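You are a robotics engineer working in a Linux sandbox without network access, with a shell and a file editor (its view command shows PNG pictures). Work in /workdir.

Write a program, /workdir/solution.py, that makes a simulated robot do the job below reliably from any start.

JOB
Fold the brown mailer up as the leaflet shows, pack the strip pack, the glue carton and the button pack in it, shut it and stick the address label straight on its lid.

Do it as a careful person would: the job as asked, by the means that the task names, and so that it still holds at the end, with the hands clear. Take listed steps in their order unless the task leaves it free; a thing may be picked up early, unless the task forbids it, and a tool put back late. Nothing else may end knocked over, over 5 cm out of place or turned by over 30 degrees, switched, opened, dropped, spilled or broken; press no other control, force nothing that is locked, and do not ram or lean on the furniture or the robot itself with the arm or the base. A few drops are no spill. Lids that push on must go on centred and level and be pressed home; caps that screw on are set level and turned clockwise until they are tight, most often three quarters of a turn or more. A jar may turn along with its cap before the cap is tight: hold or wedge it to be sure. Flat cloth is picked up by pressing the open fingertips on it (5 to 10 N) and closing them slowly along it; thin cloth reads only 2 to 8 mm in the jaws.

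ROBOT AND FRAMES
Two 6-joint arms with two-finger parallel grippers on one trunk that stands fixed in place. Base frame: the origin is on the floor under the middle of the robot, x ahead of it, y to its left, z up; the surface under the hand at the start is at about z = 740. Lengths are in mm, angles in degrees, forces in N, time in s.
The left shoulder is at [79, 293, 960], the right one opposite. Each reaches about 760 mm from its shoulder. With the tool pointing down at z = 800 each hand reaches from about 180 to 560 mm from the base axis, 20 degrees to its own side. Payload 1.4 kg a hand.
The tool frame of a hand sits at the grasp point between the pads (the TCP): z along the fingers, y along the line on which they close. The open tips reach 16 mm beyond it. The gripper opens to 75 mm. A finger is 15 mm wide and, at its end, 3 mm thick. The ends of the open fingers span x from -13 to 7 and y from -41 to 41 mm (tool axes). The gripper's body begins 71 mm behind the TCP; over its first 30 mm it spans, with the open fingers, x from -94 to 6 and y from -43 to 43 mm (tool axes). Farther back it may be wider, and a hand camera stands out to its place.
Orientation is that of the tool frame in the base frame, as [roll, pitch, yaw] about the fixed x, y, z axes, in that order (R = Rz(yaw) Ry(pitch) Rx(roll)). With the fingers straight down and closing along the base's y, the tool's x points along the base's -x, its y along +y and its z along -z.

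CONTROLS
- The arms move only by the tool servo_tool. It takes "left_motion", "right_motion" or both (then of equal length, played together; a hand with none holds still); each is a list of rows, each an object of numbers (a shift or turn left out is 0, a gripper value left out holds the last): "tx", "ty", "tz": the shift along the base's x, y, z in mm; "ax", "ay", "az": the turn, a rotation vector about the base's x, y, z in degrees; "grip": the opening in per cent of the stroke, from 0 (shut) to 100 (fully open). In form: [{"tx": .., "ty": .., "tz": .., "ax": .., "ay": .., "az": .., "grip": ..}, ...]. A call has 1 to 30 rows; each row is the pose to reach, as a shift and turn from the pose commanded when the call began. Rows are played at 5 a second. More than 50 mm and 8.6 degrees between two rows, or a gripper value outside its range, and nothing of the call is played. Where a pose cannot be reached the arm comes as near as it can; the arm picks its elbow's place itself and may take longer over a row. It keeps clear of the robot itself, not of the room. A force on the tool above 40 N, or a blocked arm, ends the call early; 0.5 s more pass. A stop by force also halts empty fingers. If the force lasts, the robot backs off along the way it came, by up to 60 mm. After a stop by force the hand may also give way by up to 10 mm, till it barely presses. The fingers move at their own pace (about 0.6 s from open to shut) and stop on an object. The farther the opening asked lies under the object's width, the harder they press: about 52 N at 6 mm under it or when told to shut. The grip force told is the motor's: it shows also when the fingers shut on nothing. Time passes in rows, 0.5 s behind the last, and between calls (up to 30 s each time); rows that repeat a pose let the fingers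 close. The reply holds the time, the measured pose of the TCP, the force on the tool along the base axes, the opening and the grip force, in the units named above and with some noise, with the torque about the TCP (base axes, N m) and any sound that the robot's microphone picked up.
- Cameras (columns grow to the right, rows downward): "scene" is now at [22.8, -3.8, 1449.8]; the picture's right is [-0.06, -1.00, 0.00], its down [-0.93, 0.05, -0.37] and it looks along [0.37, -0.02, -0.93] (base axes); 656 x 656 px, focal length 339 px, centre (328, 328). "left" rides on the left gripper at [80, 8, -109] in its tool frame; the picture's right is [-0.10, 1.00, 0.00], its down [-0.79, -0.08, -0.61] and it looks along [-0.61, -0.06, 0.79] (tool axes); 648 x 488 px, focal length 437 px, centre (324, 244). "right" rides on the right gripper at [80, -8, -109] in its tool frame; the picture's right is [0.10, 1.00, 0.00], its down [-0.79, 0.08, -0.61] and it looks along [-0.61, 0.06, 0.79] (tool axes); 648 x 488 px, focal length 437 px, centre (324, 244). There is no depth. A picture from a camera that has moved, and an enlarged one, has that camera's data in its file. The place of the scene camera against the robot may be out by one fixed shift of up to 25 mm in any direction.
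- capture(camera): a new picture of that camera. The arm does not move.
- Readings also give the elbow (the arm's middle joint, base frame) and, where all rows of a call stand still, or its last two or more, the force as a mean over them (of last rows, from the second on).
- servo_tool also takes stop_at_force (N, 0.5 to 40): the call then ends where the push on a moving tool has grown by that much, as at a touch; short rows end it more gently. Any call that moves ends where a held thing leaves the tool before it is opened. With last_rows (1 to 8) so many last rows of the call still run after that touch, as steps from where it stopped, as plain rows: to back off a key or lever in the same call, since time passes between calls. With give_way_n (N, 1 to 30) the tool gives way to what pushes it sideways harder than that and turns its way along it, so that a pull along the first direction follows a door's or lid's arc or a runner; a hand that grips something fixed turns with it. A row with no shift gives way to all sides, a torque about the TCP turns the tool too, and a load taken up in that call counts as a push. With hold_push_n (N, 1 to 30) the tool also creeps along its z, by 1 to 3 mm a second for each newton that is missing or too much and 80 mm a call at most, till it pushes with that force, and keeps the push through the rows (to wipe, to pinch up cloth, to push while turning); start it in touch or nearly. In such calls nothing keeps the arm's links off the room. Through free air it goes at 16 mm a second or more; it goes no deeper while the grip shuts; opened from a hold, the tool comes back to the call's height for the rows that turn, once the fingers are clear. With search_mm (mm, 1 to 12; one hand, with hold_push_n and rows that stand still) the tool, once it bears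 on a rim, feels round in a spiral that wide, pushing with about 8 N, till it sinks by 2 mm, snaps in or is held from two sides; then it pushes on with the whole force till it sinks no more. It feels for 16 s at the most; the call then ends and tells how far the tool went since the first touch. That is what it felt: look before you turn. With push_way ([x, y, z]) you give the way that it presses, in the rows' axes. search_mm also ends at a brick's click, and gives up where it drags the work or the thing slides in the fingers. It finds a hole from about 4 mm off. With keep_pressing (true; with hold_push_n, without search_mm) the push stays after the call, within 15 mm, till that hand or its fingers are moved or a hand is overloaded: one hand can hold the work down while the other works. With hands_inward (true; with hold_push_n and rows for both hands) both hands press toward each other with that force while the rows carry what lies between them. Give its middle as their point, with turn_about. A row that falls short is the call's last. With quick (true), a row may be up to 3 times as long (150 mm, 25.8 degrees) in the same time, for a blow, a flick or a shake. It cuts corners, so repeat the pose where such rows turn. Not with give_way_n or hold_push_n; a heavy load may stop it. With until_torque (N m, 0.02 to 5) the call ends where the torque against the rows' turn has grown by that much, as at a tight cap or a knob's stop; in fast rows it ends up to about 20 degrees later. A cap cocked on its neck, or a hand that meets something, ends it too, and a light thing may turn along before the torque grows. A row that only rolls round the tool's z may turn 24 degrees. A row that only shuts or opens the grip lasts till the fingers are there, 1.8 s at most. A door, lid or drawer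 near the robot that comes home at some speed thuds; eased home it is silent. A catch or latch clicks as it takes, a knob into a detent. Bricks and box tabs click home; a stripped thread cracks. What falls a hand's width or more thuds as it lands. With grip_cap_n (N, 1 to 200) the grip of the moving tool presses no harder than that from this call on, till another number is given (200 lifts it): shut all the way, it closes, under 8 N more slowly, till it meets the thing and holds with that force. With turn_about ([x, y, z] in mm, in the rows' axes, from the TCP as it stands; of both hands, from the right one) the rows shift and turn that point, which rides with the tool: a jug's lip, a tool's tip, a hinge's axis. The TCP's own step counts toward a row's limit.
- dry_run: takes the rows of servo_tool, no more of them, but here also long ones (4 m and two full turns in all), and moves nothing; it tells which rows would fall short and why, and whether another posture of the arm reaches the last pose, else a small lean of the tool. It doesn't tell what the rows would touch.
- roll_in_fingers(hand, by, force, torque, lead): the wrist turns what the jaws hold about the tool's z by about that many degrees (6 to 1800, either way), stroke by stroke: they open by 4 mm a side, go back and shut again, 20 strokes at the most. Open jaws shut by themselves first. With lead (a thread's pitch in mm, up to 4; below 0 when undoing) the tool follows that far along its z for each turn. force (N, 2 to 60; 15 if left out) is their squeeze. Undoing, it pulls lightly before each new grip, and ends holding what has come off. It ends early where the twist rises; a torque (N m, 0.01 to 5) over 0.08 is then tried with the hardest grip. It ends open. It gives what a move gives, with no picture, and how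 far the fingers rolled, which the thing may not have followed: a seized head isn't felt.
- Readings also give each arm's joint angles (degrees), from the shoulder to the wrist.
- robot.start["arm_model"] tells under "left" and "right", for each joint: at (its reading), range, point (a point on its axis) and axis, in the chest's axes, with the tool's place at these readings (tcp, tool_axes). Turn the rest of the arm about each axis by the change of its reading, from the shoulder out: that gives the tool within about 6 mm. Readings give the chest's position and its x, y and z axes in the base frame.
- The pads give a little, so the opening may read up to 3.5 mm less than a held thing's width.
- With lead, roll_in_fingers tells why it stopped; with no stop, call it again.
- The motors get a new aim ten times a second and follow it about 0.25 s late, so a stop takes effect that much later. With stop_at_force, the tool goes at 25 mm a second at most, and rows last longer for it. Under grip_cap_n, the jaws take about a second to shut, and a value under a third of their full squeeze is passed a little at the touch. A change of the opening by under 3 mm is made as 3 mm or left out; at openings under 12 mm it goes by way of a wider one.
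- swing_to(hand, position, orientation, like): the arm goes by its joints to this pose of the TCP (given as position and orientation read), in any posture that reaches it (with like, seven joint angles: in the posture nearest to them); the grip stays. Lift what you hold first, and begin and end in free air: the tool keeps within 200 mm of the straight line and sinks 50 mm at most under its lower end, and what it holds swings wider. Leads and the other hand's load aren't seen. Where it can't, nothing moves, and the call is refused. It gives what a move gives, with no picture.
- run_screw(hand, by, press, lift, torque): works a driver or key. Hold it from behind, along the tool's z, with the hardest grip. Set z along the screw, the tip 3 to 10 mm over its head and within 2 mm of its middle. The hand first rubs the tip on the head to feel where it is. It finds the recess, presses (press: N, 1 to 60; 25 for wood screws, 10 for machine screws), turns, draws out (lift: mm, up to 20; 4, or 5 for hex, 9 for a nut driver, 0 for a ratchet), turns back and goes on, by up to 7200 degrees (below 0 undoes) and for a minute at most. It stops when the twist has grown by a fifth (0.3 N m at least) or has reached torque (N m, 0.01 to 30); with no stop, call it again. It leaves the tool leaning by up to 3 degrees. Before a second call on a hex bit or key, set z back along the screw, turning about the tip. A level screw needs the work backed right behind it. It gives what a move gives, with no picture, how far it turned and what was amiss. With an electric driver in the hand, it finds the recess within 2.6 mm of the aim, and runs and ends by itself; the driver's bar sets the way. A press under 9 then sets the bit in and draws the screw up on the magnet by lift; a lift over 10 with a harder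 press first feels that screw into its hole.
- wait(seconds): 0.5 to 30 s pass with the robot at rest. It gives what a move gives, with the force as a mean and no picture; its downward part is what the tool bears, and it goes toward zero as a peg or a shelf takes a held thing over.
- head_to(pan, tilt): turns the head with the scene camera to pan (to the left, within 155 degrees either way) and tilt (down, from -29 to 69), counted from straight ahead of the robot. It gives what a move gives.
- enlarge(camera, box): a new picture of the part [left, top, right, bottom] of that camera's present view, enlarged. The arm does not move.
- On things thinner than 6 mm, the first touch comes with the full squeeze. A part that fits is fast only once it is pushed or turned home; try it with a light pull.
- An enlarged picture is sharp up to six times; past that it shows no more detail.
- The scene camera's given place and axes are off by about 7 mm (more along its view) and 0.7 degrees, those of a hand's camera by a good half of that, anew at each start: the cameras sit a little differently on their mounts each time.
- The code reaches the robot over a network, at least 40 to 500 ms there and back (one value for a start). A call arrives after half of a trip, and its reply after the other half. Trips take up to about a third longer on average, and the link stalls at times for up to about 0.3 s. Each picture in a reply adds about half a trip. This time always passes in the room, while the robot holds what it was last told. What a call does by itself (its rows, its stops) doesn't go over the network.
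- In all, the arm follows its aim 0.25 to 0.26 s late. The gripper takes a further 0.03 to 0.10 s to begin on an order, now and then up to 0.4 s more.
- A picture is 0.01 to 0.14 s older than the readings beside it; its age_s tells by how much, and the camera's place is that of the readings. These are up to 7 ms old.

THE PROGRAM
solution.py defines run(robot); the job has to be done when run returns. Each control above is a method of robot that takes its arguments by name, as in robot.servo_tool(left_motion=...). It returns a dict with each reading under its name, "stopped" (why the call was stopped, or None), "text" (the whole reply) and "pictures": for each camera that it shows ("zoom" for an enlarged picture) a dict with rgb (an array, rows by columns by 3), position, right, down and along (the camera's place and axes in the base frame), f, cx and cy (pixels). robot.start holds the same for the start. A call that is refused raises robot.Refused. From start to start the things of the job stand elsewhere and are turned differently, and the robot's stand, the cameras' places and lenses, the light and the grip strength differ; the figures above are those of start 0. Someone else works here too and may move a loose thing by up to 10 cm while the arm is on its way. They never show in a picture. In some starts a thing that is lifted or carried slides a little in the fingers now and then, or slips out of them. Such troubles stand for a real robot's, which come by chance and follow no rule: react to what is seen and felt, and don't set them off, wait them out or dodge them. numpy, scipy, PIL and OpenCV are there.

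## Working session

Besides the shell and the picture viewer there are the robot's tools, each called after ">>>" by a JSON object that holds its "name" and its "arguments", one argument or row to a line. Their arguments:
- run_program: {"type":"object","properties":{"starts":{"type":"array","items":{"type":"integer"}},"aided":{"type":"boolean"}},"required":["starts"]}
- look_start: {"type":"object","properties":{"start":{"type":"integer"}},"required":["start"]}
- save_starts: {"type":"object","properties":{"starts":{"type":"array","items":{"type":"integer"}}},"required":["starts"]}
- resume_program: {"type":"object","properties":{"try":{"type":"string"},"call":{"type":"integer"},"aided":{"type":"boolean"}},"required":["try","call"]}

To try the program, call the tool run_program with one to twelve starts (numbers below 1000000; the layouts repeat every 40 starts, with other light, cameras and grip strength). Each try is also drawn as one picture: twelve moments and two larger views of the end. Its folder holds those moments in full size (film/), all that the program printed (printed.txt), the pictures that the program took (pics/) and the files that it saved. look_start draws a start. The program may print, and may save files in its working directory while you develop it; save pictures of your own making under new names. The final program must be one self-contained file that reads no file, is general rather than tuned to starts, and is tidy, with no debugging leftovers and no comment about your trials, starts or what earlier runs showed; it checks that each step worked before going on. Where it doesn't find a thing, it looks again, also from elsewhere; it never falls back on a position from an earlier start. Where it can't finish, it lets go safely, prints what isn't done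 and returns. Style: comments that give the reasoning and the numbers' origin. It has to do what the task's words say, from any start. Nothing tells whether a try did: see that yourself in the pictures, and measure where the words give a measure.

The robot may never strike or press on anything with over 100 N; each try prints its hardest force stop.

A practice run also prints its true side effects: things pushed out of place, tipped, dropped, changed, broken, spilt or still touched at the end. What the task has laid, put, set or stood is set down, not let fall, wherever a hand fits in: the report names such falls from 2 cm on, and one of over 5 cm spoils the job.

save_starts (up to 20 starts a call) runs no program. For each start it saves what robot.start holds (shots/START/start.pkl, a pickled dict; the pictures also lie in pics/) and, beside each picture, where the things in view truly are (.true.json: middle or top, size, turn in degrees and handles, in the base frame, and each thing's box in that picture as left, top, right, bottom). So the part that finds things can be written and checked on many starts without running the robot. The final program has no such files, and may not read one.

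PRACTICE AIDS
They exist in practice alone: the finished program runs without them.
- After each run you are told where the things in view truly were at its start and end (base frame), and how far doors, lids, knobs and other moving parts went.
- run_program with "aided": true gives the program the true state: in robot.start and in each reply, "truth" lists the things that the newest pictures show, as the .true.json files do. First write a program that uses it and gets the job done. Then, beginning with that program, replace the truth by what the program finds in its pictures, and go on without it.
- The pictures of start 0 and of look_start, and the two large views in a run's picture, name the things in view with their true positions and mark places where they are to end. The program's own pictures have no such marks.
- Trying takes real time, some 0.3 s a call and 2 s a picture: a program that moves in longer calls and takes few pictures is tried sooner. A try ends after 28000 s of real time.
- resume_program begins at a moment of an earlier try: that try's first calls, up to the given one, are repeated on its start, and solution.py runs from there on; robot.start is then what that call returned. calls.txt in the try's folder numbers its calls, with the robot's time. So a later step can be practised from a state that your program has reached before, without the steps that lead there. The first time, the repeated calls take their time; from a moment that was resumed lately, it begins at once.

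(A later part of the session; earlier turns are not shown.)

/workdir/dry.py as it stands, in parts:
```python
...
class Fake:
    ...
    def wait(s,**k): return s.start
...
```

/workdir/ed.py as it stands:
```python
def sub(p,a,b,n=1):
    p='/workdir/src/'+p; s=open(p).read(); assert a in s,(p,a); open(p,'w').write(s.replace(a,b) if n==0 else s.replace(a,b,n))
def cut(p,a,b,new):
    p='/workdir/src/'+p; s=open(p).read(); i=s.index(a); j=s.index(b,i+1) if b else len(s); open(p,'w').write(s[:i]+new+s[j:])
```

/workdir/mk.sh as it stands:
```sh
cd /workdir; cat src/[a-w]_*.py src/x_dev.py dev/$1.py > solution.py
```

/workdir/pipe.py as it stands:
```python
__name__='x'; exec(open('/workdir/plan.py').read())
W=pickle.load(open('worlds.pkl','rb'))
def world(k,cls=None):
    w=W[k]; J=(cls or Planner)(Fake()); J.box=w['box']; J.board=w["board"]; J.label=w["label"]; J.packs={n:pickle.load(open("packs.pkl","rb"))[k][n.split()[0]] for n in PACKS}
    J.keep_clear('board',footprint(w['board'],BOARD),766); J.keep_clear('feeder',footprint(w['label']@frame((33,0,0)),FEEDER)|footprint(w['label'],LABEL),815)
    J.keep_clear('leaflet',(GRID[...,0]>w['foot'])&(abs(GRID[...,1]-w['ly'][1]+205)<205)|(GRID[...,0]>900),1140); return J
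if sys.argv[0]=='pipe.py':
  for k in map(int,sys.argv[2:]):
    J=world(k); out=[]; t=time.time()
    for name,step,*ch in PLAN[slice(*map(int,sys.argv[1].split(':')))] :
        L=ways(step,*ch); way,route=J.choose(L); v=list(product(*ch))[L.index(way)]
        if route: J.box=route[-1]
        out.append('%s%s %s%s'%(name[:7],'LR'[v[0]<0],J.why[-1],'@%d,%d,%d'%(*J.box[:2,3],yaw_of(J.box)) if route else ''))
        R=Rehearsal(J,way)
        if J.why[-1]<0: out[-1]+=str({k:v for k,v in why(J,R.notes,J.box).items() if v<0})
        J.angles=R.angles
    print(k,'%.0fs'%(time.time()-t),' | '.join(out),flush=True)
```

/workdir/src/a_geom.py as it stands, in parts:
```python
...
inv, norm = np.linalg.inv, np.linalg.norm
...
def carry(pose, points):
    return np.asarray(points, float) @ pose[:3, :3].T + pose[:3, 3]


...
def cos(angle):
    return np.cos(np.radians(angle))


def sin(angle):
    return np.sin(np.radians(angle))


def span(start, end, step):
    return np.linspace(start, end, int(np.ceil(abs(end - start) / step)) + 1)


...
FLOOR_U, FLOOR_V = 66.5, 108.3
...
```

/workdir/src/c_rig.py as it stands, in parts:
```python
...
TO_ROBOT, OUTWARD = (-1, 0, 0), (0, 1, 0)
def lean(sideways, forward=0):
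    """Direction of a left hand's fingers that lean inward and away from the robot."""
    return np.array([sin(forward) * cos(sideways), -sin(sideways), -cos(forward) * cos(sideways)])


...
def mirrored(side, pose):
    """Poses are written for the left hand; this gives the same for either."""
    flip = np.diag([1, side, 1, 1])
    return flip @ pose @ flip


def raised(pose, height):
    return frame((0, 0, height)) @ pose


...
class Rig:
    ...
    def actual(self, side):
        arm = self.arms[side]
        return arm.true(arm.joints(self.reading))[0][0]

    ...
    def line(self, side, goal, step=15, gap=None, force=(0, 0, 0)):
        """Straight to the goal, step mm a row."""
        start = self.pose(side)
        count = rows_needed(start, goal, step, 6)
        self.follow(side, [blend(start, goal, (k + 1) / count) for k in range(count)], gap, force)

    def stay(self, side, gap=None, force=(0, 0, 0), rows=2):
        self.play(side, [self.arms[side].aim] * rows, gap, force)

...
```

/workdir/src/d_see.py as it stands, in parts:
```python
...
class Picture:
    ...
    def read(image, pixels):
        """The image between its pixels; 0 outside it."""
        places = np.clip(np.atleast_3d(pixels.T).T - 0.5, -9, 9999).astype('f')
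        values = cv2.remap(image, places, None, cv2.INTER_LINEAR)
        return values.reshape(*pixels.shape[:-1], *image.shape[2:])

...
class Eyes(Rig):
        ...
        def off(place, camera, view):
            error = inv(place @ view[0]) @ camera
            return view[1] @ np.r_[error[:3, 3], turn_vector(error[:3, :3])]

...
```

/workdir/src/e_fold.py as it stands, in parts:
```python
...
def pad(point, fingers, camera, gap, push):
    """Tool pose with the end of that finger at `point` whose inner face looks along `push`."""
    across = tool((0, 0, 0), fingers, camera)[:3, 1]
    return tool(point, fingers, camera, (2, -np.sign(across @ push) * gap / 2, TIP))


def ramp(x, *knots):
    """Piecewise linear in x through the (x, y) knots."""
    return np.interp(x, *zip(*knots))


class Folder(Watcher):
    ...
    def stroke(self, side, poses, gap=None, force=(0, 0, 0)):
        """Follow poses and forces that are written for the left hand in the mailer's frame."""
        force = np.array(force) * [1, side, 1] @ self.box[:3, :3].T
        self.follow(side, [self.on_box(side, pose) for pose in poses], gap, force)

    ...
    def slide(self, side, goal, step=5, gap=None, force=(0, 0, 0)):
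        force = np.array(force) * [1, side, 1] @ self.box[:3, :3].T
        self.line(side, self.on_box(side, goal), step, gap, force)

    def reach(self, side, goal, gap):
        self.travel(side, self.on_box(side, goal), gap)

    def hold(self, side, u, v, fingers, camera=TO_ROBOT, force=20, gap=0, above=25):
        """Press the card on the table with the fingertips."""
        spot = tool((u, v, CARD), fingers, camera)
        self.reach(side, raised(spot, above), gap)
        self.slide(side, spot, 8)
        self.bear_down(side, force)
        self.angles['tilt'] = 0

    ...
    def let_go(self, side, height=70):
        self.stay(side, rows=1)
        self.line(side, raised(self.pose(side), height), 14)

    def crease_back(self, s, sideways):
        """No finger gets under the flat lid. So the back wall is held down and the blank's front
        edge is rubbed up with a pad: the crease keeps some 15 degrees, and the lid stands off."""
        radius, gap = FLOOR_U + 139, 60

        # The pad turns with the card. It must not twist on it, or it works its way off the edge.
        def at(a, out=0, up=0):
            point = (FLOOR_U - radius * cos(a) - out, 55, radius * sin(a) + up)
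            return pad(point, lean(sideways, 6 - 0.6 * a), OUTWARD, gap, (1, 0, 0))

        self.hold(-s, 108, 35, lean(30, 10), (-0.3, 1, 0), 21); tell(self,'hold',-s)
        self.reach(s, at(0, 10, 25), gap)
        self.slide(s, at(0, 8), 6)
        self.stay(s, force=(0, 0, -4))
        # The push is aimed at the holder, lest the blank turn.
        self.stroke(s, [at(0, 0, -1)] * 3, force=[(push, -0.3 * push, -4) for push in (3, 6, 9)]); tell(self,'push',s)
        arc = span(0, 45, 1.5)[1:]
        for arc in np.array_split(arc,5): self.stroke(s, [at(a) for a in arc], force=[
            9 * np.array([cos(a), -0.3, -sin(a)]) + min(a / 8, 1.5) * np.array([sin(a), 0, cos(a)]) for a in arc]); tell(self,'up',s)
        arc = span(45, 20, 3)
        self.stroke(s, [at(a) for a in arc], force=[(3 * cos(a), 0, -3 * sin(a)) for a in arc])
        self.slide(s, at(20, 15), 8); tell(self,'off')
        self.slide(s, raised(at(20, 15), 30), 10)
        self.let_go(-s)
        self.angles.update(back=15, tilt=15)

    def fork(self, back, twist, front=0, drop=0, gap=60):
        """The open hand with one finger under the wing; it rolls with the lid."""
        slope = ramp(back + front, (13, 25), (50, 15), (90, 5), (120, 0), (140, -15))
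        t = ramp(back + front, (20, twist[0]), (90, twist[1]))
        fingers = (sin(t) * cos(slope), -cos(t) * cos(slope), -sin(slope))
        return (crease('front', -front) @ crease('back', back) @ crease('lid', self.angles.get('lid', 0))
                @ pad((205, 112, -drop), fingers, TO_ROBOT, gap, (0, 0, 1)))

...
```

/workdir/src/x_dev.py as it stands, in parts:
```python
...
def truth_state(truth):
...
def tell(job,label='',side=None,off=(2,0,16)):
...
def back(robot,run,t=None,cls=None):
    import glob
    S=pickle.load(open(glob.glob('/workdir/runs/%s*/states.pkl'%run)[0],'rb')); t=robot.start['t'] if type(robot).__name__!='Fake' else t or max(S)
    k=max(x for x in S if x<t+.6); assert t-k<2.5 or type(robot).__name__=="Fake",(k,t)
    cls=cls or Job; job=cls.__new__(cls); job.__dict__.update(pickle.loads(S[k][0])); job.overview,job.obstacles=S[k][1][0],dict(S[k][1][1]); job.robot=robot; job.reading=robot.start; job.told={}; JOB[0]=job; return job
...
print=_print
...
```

```bash
cd /workdir; grep -n -E "^[0-9]+ (19|20)[0-9]\.[0-9] s" runs/092_start66/calls.txt | tr '\n' ';'; cat > dev/r1.py <<'E'
def rub(job,s,sideways,fwd,push,top,hold=6):
    self=job; radius, gap = FLOOR_U + 139, 60
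    def at(a, out=0, up=0):
        point = (FLOOR_U - radius * cos(a) - out, 55, radius * sin(a) + up)
        return pad(point, lean(sideways, fwd - 0.6 * a), OUTWARD, gap, (1, 0, 0))
    self.reach(s, at(0, 10, 25), gap)
    self.slide(s, at(0, 8), 6)
    self.stay(s, force=(0, 0, -4))
    self.stroke(s, [at(0, 0, -1)] * 4, force=[(p, -0.3 * p, -4) for p in (3, 6, push,push)])
    def st():
        M,ang,d=truth_state(self.reading['truth']); tip=carry(mirrored(s,inv(self.box)@self.actual(s)),(2,-30,16)); tip2=carry(mirrored(s,inv(self.box)@self.actual(s)),(2,30,16)); tip=min(tip,tip2,key=lambda p:p[0])
        b,f=ang.get('back',0),ang.get('front',0); return tip,133*sin(b)+72.5*sin(b+f),b
    t0=st()[0]; out='side %d fwd %d push %d at %s:'%(sideways,fwd,push,t0)
    arc=span(0,top,top/2)[1:]
    self.stroke(s, [at(a) for a in arc], force=[push * np.array([cos(a), -0.3, -sin(a)]) + min(a / 8, 1.5) * np.array([sin(a), 0, cos(a)]) for a in arc]); T=self.reading['t']
    for k in range(hold):
        tip,z,b=st(); out+=' %.1fs %.1f(%.1f)'%(self.reading['t']-T,tip[2]-t0[2]-z,b)
        if b<.5: break
        self.reading=self.robot.wait(seconds=.5 if k<3 else 2)
    print(out)
    self.slide(s, at(top, 15), 8); self.slide(s, raised(at(top, 15), 20), 10)
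def trial(robot):
    job=back(robot,'092_start66'); s=-1
    job.hold(-s, 108, 35, lean(30, 10), (-0.3, 1, 0), 21)
    for sw,fwd,push in ((22,6,9),(8,6,9),(2,6,9),(8,0,9),(8,12,9),(8,6,6),(8,6,12),(8,20,9)): rub(job,s,sw,fwd,push,7)
E
sh mk.sh r1
```

```text
86:86 193.3 s servo_tool;87:87 195.1 s servo_tool;88:88 196.1 s servo_tool;89:89 197.8 s servo_tool;90:90 199.2 s servo_tool;91:91 202.2 s servo_tool;92:92 205.7 s servo_tool;93:93 205.8 s enlarge;
```

>>> {"name": "resume_program", "arguments": {
  "try": "092_start66",
  "call": 93,
  "aided": true
}}

```text
start 66: the program ran to its end; ended at 365 s after 101 calls; force stops 0; side effects: ml box back is still touched; picture: runs/093_start66/film.png
truly, at the start (base frame, mm): brown mailer middle [402.0, -27.0, 741.0], turned -82.0 degrees; strip pack middle [499.0, 483.0, 757.0], turned -48.0 degrees; brown mailer inside top [406.0, -26.0, 743.0], turned -82.0 degrees; glue carton middle [443.0, 433.0, 757.0], turned -48.0 degrees; button pack middle [387.0, 383.0, 757.0], turned -48.0 degrees; address label middle [453.0, -378.0, 815.0], turned -56.0 degrees; label feeder middle [480.0, -359.0, 777.0], turned -56.0 degrees; brown mailer right inner wall middle [434.0, -249.0, 741.0], turned to 0.0 degrees (shut 90.0, open 0.0); brown mailer right front ear middle [321.0, -175.0, 741.0], turned to -0.0 degrees (shut 90.0, open 0.0); brown mailer right wall top middle [429.0, -210.0, 741.0], turned to 0.0 degrees (shut 90.0, open 0.0); brown mailer right outer wall middle [423.0, -170.0, 741.0], turned to 0.0 degrees (shut 90.0, open 0.0); order picking board middle [443.0, 433.0, 744.0], turned -48.0 degrees; brown mailer right back ear middle [522.0, -146.0, 741.0], turned to 0.0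 degrees (shut 90.0, open 0.0); brown mailer front wall middle [301.0, -41.0, 741.0], turned to 0.0 degrees (shut 90.0, open 0.0); brown mailer left inner wall middle [371.0, 195.0, 741.0], turned to 0.0 degrees (shut 90.0, open 0.0)
truly, at the end (base frame, mm): brown mailer middle [408.0, 1.0, 742.0], turned -91.0 degrees; strip pack middle [499.0, 483.0, 757.0], turned -48.0 degrees; brown mailer inside top [412.0, 1.0, 743.0], turned -91.0 degrees; glue carton middle [443.0, 433.0, 757.0], turned -48.0 degrees; button pack middle [387.0, 383.0, 757.0], turned -48.0 degrees; address label middle [453.0, -378.0, 815.0], turned -56.0 degrees; brown mailer back wall middle [511.0, 0.0, 741.0], turned to 0.0 degrees (shut 90.0, open 0.0); brown mailer front wall middle [305.0, 2.0, 742.0], turned to 0.6 degrees (shut 90.0, open 0.0); brown mailer left back ear middle [511.0, 135.0, 742.0], turned to 0.4 degrees (shut 90.0, open 0.0); brown mailer right front ear middle [305.0, -133.0, 742.0], turned to -0.0 degrees (shut 90.0, open 0.0); brown mailer lid middle [613.0, -1.0, 741.0], turned to 0.0 degrees (shut 90.0, open 0.0); brown mailer left lid wing middle [615.0, 123.0, 742.0], turned to 0.2 degrees (shut 90.0, open 0.0); brown mailer left outer wall middle [410.0, 146.0, 742.0], turned to 0.1 degrees (shut 90.0, open 0.0); brown mailer right outer wall middle [407.0, -144.0, 742.0], turned to 0.1 degrees (shut 90.0, open 0.0); brown mailer right back ear middle [508.0, -135.0, 742.0], turned to 0.1 degrees (shut 90.0, open 0.0); brown mailer left wall top middle [410.0, 186.0, 742.0], turned to 0.3 degrees (shut 90.0, open 0.0)
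truly, parts that move: brown mailer right inner wall turns from 90 (shut) to 0 (open) degrees: 0 at the start, 0 to 0 on the way, -0 at the end; brown mailer right front ear turns from 90 (shut) to 0 (open) degrees: -0 at the start, -0.1 to 0.1 on the way, -0 at the end; brown mailer right wall top turns from 90 (shut) to 0 (open) degrees: 0 at the start, 0 to 0.3 on the way, 0.2 at the end; brown mailer right outer wall turns from 90 (shut) to 0 (open) degrees: 0 at the start, -0.1 to 0.5 on the way, 0.1 at the end; brown mailer right back ear turns from 90 (shut) to 0 (open) degrees: 0 at the start, 0 to 0.1 on the way, 0.1 at the end; brown mailer front wall turns from 90 (shut) to 0 (open) degrees: 0 at the start, -0.1 to 2.4 on the way, 0.6 at the end; brown mailer left inner wall turns from 90 (shut) to 0 (open) degrees: 0 at the start, 0 to 0 on the way, -0 at the end; brown mailer left back ear turns from 90 (shut) to 0 (open) degrees: 0 at the start, 0 to 0.4 on the way, 0.4 at the end
side 22 fwd 6 push 9 at [-133.2   55.9    0.2]: 0.0s 1.7(4.9) 1.1s 1.3(5.1) 2.2s 1.3(5.1) 3.3s 1.1(5.2) 5.9s 2.0(5.2) 8.5s 1.4(5.3)
side 8 fwd 6 push 9 at [-132.2   53.5   -0.7]: 0.0s 0.8(4.6) 1.1s 0.9(4.8) 2.2s 0.5(4.9) 3.3s 0.2(5.0) 5.9s 0.2(5.1) 8.5s 0.6(5.2)
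side 2 fwd 6 push 9 at [-132.3   53.7   -1.2]: 0.0s 0.4(4.8) 1.0s 0.1(5.0) 2.1s -0.2(5.1) 3.2s 0.6(5.1) 5.8s 0.2(5.2) 8.4s -0.3(5.4)
side 8 fwd 0 push 9 at [-131.6   51.9    0.5]: 0.0s 37.5(0.0)
side 8 fwd 12 push 9 at [-131.3   52.9   -0.4]: 0.0s 1.2(5.1) 1.1s 1.4(5.1) 2.2s 1.4(5.2) 3.2s 1.9(5.2) 5.8s 1.5(5.3) 8.4s 1.4(5.4)
side 8 fwd 6 push 6 at [-132.4   53.4   -0.9]: 0.0s 0.7(5.3) 1.2s 0.2(5.5) 2.3s 0.6(5.5) 3.4s 0.2(5.6) 6.0s 0.2(5.7) 8.6s 0.3(5.8)
side 8 fwd 6 push 12 at [-129.5   52.4   -0.1]: 0.0s 0.4(5.1) 1.1s -0.1(5.4) 2.2s -0.1(5.4) 3.3s -0.1(5.5) 5.9s 0.3(5.6) 8.4s -0.2(5.7)
side 8 fwd 20 push 9 at [-130.2   48.3    0.7]: 0.0s 1.0(5.5) 1.1s 0.7(5.6) 2.1s 0.9(5.6) 3.2s 0.6(5.7) 5.8s 1.0(5.8) 8.4s 0.5(5.9)
cpu 5 mem 143
```

```bash
cd /workdir; cat > dev/r1.py <<'E'
def rub(job,s,sideways,fwd,push,lat,follow,top=18):
    self=job; radius, gap = FLOOR_U + 139, 60
    def at(a, out=0, up=0):
        point = (FLOOR_U - radius * cos(a) - out, 55, radius * sin(a) + up)
        return pad(point, lean(sideways, fwd - follow * a), OUTWARD, gap, (1, 0, 0))
    self.reach(s, at(0, 8, 25), gap)
    self.slide(s, at(0, 6), 6)
    self.stay(s, force=(0, 0, -4))
    self.stroke(s, [at(0, 0, -1)] * 4, force=[(p, -lat * p, -4) for p in (3, 6, push,push)])
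    def st():
        M,ang,d=truth_state(self.reading['truth']); P=mirrored(s,inv(self.box)@self.actual(s)); tip=min(carry(P,[(2,-30,16),(2,30,16)]),key=lambda p:p[0])
        b,f=ang.get('back',0),ang.get('front',0); return tip,133*sin(b)+72.5*sin(b+f),b,f,np.degrees(np.arctan2(P[0,2],-P[2,2]))
    t0=st()[0]; out='sw %d fwd %d push %d lat %.1f fol %.1f at %s:'%(sideways,fwd,push,lat,follow,t0)
    for arc in span(0,top,1.5)[1:].reshape(-1,2):
        self.stroke(s, [at(a) for a in arc], force=[push * np.array([cos(a), -lat, -sin(a)]) + min(a / 8, 1.5) * np.array([sin(a), 0, cos(a)]) for a in arc])
        tip,z,b,f,th=st(); out+=' %.0f+%.0f(z%.1f v%.0f th%.0f)'%(b,f,tip[2]-t0[2]-z,tip[1]-t0[1],th)
        if b<.5 and arc[-1]>4: break
    print(out)
    if b>.5: self.stroke(s,[at(a) for a in span(top,6,3)],force=(3,0,0))
    self.slide(s, at(7, 15), 12); self.slide(s, raised(at(7, 15), 10), 10)
def trial(robot):
    job=back(robot,'092_start66'); s=-1
    job.hold(-s, 108, 35, lean(30, 10), (-0.3, 1, 0), 21)
    for a in ((22,6,9,.3,.6),(8,6,9,.3,.6),(22,6,9,0,.6),(8,6,9,0,.6),(22,15,9,.3,.6),(8,15,9,0,0),(22,15,9,0,0),(22,25,9,.3,.6),(22,6,6,0,.6)): rub(job,s,*a)
E
sh mk.sh r1
```

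```text
(no output)
```

>>> {"name": "resume_program", "arguments": {
  "try": "092_start66",
  "call": 93,
  "aided": true
}}

```text
start 66: the program ran to its end; ended at 221 s after 7 calls; force stops 1, the hardest at 40 N; side effects: ml box front is still touched; ml box back is still touched; picture: runs/094_start66/film.png
truly, at the start (base frame, mm): brown mailer middle [402.0, -27.0, 741.0], turned -82.0 degrees; strip pack middle [499.0, 483.0, 757.0], turned -48.0 degrees; brown mailer inside top [406.0, -26.0, 743.0], turned -82.0 degrees; glue carton middle [443.0, 433.0, 757.0], turned -48.0 degrees; button pack middle [387.0, 383.0, 757.0], turned -48.0 degrees; address label middle [453.0, -378.0, 815.0], turned -56.0 degrees; label feeder middle [480.0, -359.0, 777.0], turned -56.0 degrees; brown mailer right inner wall middle [434.0, -249.0, 741.0], turned to 0.0 degrees (shut 90.0, open 0.0); brown mailer right front ear middle [321.0, -175.0, 741.0], turned to -0.0 degrees (shut 90.0, open 0.0); brown mailer right wall top middle [429.0, -210.0, 741.0], turned to 0.0 degrees (shut 90.0, open 0.0); brown mailer right outer wall middle [423.0, -170.0, 741.0], turned to 0.0 degrees (shut 90.0, open 0.0); order picking board middle [443.0, 433.0, 744.0], turned -48.0 degrees; brown mailer right back ear middle [522.0, -146.0, 741.0], turned to 0.0 degrees (shut 90.0, open 0.0); brown mailer front wall middle [301.0, -41.0, 741.0], turned to 0.0 degrees (shut 90.0, open 0.0); brown mailer left inner wall middle [371.0, 195.0, 741.0], turned to 0.0 degrees (shut 90.0, open 0.0)
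truly, at the end (base frame, mm): brown mailer middle [405.0, 1.0, 742.0], turned -91.0 degrees; strip pack middle [499.0, 483.0, 757.0], turned -48.0 degrees; brown mailer inside top [409.0, 1.0, 743.0], turned -91.0 degrees; glue carton middle [443.0, 433.0, 757.0], turned -48.0 degrees; button pack middle [387.0, 383.0, 757.0], turned -48.0 degrees; brown mailer back wall middle [508.0, 0.0, 742.0], turned to 0.0 degrees (shut 90.0, open 0.0); brown mailer front wall middle [302.0, 2.0, 742.0], turned to -0.1 degrees (shut 90.0, open 0.0); brown mailer right front ear middle [302.0, -133.0, 742.0], turned to 0.0 degrees (shut 90.0, open 0.0); brown mailer left back ear middle [508.0, 135.0, 742.0], turned to 0.1 degrees (shut 90.0, open 0.0); brown mailer lid middle [609.0, -1.0, 742.0], turned to 0.0 degrees (shut 90.0, open 0.0); brown mailer left lid wing middle [611.0, 124.0, 742.0], turned to 0.1 degrees (shut 90.0, open 0.0); brown mailer right outer wall middle [404.0, -144.0, 742.0], turned to -0.0 degrees (shut 90.0, open 0.0); brown mailer left outer wall middle [406.0, 146.0, 742.0], turned to 0.2 degrees (shut 90.0, open 0.0); brown mailer right wall top middle [403.0, -184.0, 742.0], turned to 0.3 degrees (shut 90.0, open 0.0); brown mailer right back ear middle [505.0, -135.0, 742.0], turned to 0.1 degrees (shut 90.0, open 0.0); brown mailer left wall top middle [407.0, 186.0, 742.0], turned to 0.4 degrees (shut 90.0, open 0.0)
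truly, parts that move: brown mailer right inner wall turns from 90 (shut) to 0 (open) degrees: 0 at the start, 0 to 0 on the way, -0 at the end; brown mailer right front ear turns from 90 (shut) to 0 (open) degrees: -0 at the start, -0 to -0 on the way, 0 at the end; brown mailer right wall top turns from 90 (shut) to 0 (open) degrees: 0 at the start, 0 to 0.3 on the way, 0.3 at the end; brown mailer right outer wall turns from 90 (shut) to 0 (open) degrees: 0 at the start, 0 to 0 on the way, -0 at the end; brown mailer right back ear turns from 90 (shut) to 0 (open) degrees: 0 at the start, 0 to 0.1 on the way, 0.1 at the end; brown mailer front wall turns from 90 (shut) to 0 (open) degrees: 0 at the start, -0.1 to 0.1 on the way, -0.1 at the end; brown mailer left inner wall turns from 90 (shut) to 0 (open) degrees: 0 at the start, 0 to 0 on the way, -0 at the end; brown mailer left wall top turns from 90 (shut) to 0 (open) degrees: 0.5 at the start, 0.4 to 0.5 on the way, 0.4 at the end
FAILED Failed('an arm was stopped on its way') [2289, 2274, 1127, 479, 2193, 437, 2200, 472]
stopped in row 4 (left hand): the force on the tool passed its limit at 40 N (the readings are from after the stop); the commanded pose is now the measured one ['left_force: [5.0, -2.1, 0.0]', 'left_joint angles: [26.3, 56.7, 0.0, 73.9, 29.9, 66.0, -46.4]', 'right_force: [-0.3, 1.2, 1.6]', 'right_joint angles: [46.3, 23.3, 0.0, 133.5, 0.7, 78.8, -41.1]', "left joints allow a turn about the tool's z of: [70.0, -170.0]", "right joints allow a turn about the tool's z of: [170.0, -70.0]", 'stops so far: 1, the hardest at 40 N', 'stopped in row 4 (left hand): the force on the tool passed its limit at 40 N (the readings are from after the stop); the commanded pose is now the measured one']
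cpu 1 mem 143
```

```bash
cd /workdir; sed -i 's/(-0.3, 1, 0), 21)/(-0.3, 1, 0), 16)/; s/for a in ((22,6,9,.3,.6).*$/for a in ((22,6,9,.3,.6),(8,6,9,.3,.6),(22,6,9,.15,.6),(22,6,7,.3,.6),(22,15,9,.3,.6),(22,15,9,.3,0),(22,25,9,.3,.6),(8,15,9,.15,0)): rub(job,s,*a)/' dev/r1.py; sh mk.sh r1
```

```text
(no output)
```

>>> {"name": "resume_program", "arguments": {
  "try": "092_start66",
  "call": 93,
  "aided": true
}}

```text
start 66: the program ran to its end; ended at 318 s after 87 calls; force stops 0; side effects: ml box back is still touched; picture: runs/095_start66/film.png
truly, at the start (base frame, mm): brown mailer middle [402.0, -27.0, 741.0], turned -82.0 degrees; strip pack middle [499.0, 483.0, 757.0], turned -48.0 degrees; brown mailer inside top [406.0, -26.0, 743.0], turned -82.0 degrees; glue carton middle [443.0, 433.0, 757.0], turned -48.0 degrees; button pack middle [387.0, 383.0, 757.0], turned -48.0 degrees; address label middle [453.0, -378.0, 815.0], turned -56.0 degrees; label feeder middle [480.0, -359.0, 777.0], turned -56.0 degrees; brown mailer right inner wall middle [434.0, -249.0, 741.0], turned to 0.0 degrees (shut 90.0, open 0.0); brown mailer right front ear middle [321.0, -175.0, 741.0], turned to -0.0 degrees (shut 90.0, open 0.0); brown mailer right wall top middle [429.0, -210.0, 741.0], turned to 0.0 degrees (shut 90.0, open 0.0); brown mailer right outer wall middle [423.0, -170.0, 741.0], turned to 0.0 degrees (shut 90.0, open 0.0); order picking board middle [443.0, 433.0, 744.0], turned -48.0 degrees; brown mailer right back ear middle [522.0, -146.0, 741.0], turned to 0.0 degrees (shut 90.0, open 0.0); brown mailer front wall middle [301.0, -41.0, 741.0], turned to 0.0 degrees (shut 90.0, open 0.0); brown mailer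 left inner wall middle [371.0, 195.0, 741.0], turned to 0.0 degrees (shut 90.0, open 0.0)
truly, at the end (base frame, mm): brown mailer middle [407.0, 0.0, 742.0], turned -90.0 degrees; strip pack middle [499.0, 483.0, 757.0], turned -48.0 degrees; brown mailer inside top [411.0, 0.0, 743.0], turned -90.0 degrees; glue carton middle [443.0, 433.0, 757.0], turned -48.0 degrees; button pack middle [387.0, 383.0, 757.0], turned -48.0 degrees; address label middle [453.0, -378.0, 815.0], turned -56.0 degrees; brown mailer back wall middle [510.0, 0.0, 741.0], turned to 0.2 degrees (shut 90.0, open 0.0); brown mailer front wall middle [304.0, 0.0, 742.0], turned to -0.7 degrees (shut 90.0, open 0.0); brown mailer right front ear middle [305.0, -135.0, 742.0], turned to -0.1 degrees (shut 90.0, open 0.0); brown mailer left back ear middle [509.0, 135.0, 742.0], turned to 0.4 degrees (shut 90.0, open 0.0); brown mailer lid middle [611.0, -1.0, 742.0], turned to 0.1 degrees (shut 90.0, open 0.0); brown mailer left lid wing middle [612.0, 124.0, 742.0], turned to 0.2 degrees (shut 90.0, open 0.0); brown mailer left outer wall middle [407.0, 145.0, 742.0], turned to 0.1 degrees (shut 90.0, open 0.0); brown mailer right outer wall middle [406.0, -145.0, 742.0], turned to 0.0 degrees (shut 90.0, open 0.0); brown mailer right back ear middle [508.0, -135.0, 742.0], turned to 0.1 degrees (shut 90.0, open 0.0); brown mailer left wall top middle [407.0, 185.0, 742.0], turned to 0.2 degrees (shut 90.0, open 0.0)
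truly, parts that move: brown mailer right inner wall turns from 90 (shut) to 0 (open) degrees: 0 at the start, 0 to 0 on the way, -0 at the end; brown mailer right front ear turns from 90 (shut) to 0 (open) degrees: -0 at the start, -0.2 to -0 on the way, -0.1 at the end; brown mailer right wall top turns from 90 (shut) to 0 (open) degrees: 0 at the start, 0 to 0.3 on the way, 0.1 at the end; brown mailer right outer wall turns from 90 (shut) to 0 (open) degrees: 0 at the start, 0 to 0.7 on the way, 0 at the end; brown mailer right back ear turns from 90 (shut) to 0 (open) degrees: 0 at the start, 0 to 0.1 on the way, 0.1 at the end; brown mailer front wall turns from 90 (shut) to 0 (open) degrees: 0 at the start, -0.7 to 6.5 on the way, -0.7 at the end; brown mailer left inner wall turns from 90 (shut) to 0 (open) degrees: 0 at the start, 0 to 0 on the way, -0 at the end; brown mailer left wall top turns from 90 (shut) to 0 (open) degrees: 0.5 at the start, 0.2 to 0.5 on the way, 0.2 at the end
sw 22 fwd 6 push 9 lat 0.3 fol 0.6 at [-134.3   56.     0.6]: 2+0(z1.1 v-1 th6) 4+2(z1.0 v-1 th4) 7+3(z1.4 v-1 th2) 9+4(z1.0 v-1 th0) 11+5(z1.0 v-1 th-2) 0+-1(z71.5 v-26 th6)
sw 8 fwd 6 push 9 lat 0.3 fol 0.6 at [-132.9   54.2   -1.1]: 2+-0(z1.8 v-1 th6) 4+1(z1.6 v-1 th4) 6+2(z2.0 v-1 th2) 9+4(z1.7 v-0 th0) 11+5(z0.9 v0 th-2) 0+-1(z63.1 v-16 th1)
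sw 22 fwd 6 push 9 lat 0.1 fol 0.6 at [-131.7   57.5   -0.1]: 2+0(z2.0 v-1 th7) 4+1(z1.8 v-1 th5) 7+3(z1.9 v-1 th3) 9+4(z1.6 v-1 th1) 11+5(z1.8 v-1 th-1) 14+6(z1.1 v-1 th-3)
sw 22 fwd 6 push 7 lat 0.3 fol 0.6 at [-132.3   56.4    0.1]: 2+0(z1.5 v-0 th6) 4+1(z1.7 v-0 th4) 7+3(z2.2 v-1 th2) 0+0(z58.0 v-32 th11)
sw 22 fwd 15 push 9 lat 0.3 fol 0.6 at [-143.9   59.     0.8]: 0+0(z40.5 v-39 th27) 0+0(z52.2 v-41 th27)
sw 22 fwd 15 push 9 lat 0.3 fol 0.0 at [-144.6   59.8    0.6]: 0+0(z43.6 v-41 th28) 0+0(z53.1 v-44 th29)
sw 22 fwd 25 push 9 lat 0.3 fol 0.6 at [-143.3   60.8    1.4]: 0+0(z44.2 v-41 th35) 0+0(z55.9 v-40 th36)
sw 8 fwd 15 push 9 lat 0.1 fol 0.0 at [-130.9   54.    -0.1]: 2+0(z1.3 v-0 th17) 4+2(z1.1 v-0 th17) 7+3(z1.4 v0 th17) 10+4(z1.2 v0 th17) 12+6(z1.6 v0 th17) 14+6(z1.7 v1 th17)
cpu 4 mem 144
```

```bash
cd /workdir; cat tb.py; python3 - <<'E'
exec(open('/workdir/ed.py').read())
cut('e_fold.py','    def crease_back','    def fork(self','''    def crease_back(self, s, sideways, held, leaning=40, edge=26):
        """No finger gets under the flat lid. So the back wall is held down and the blank's front
        edge is rubbed up with a pad: the crease keeps some 15 degrees, and the lid stands off."""
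        radius, gap = FLOOR_U + 139, 60

        def at(a, out=0, up=0):
            point = (FLOOR_U - radius * cos(a) - out, edge, radius * sin(a) + up)
            return pad(point, lean(sideways, 8 - 0.6 * a), OUTWARD, gap, (1, 0, 0))

        def toward_holder(a):
            return np.array([cos(a), -(edge + held) / 247, -sin(a)])

        # The pad grips the edge only within 22 degrees, so the holder stands nearly in line.
        self.hold(-s, 108, held, lean(leaning, 10), (-0.3, 1, 0), 16); tell(self,'hold',-s)
        self.reach(s, at(0, 10, 25), gap)
        self.slide(s, at(0, 8), 6)
        self.stay(s, force=(0, 0, -4))
        self.stroke(s, [at(0)] * 6, force=[push * toward_holder(0) - (0, 0, down) for push, down in
                                           ((3, 4), (6, 4), (9, 3), (11, 2), (11, 1), (11, 1))]); tell(self,'push',s)
        arc = span(0, 48, 2)[1:]
        for arc in np.array_split(arc,4): self.stroke(s, [at(a) for a in arc], force=[
            ramp(a, (25, 11), (45, 8)) * toward_holder(a) + min(a / 8, 1.5) * np.array([sin(a), 0, cos(a)]) for a in arc]); tell(self,'up',s)
        arc = span(48, 20, 4)
        self.stroke(s, [at(a) for a in arc], force=[3 * toward_holder(a) for a in arc])
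        self.slide(s, at(20, 15), 8); tell(self,'off')
        self.slide(s, raised(at(20, 15), 30), 10)
        self.let_go(-s)
        self.angles.update(back=15, tilt=15)

''')
E
cat t21.py | head
```

```text
exec(open('/workdir/pipe.py').read())
def tab(step,angles,*choices,**k):
    J=Planner(Fake()); J.angles=angles
    for v in product(*choices):
        print(v); table(J,Rehearsal(J,lambda r:step(r,*v)).notes,**dict(dict(xs=range(320,481,40)),**k))
__name__='x'; import sys; exec(open('/workdir/tb.py').read())
K=dict(xs=range(340,501,40))
Planner.locked=(1,-1)
for n,t in zip(PACKS,(-18,5,10)): tab(Packer.put_in,A(**BOX),[n],[t],[17],**K)
tab(Packer.lay_label,A(**BOX,wings=(1,-1),tuck=88,lid=90),**K)
tab(Packer.press_label,A(**BOX,wings=(1,-1),tuck=88,lid=90),[-1],[20,35],**K)
```

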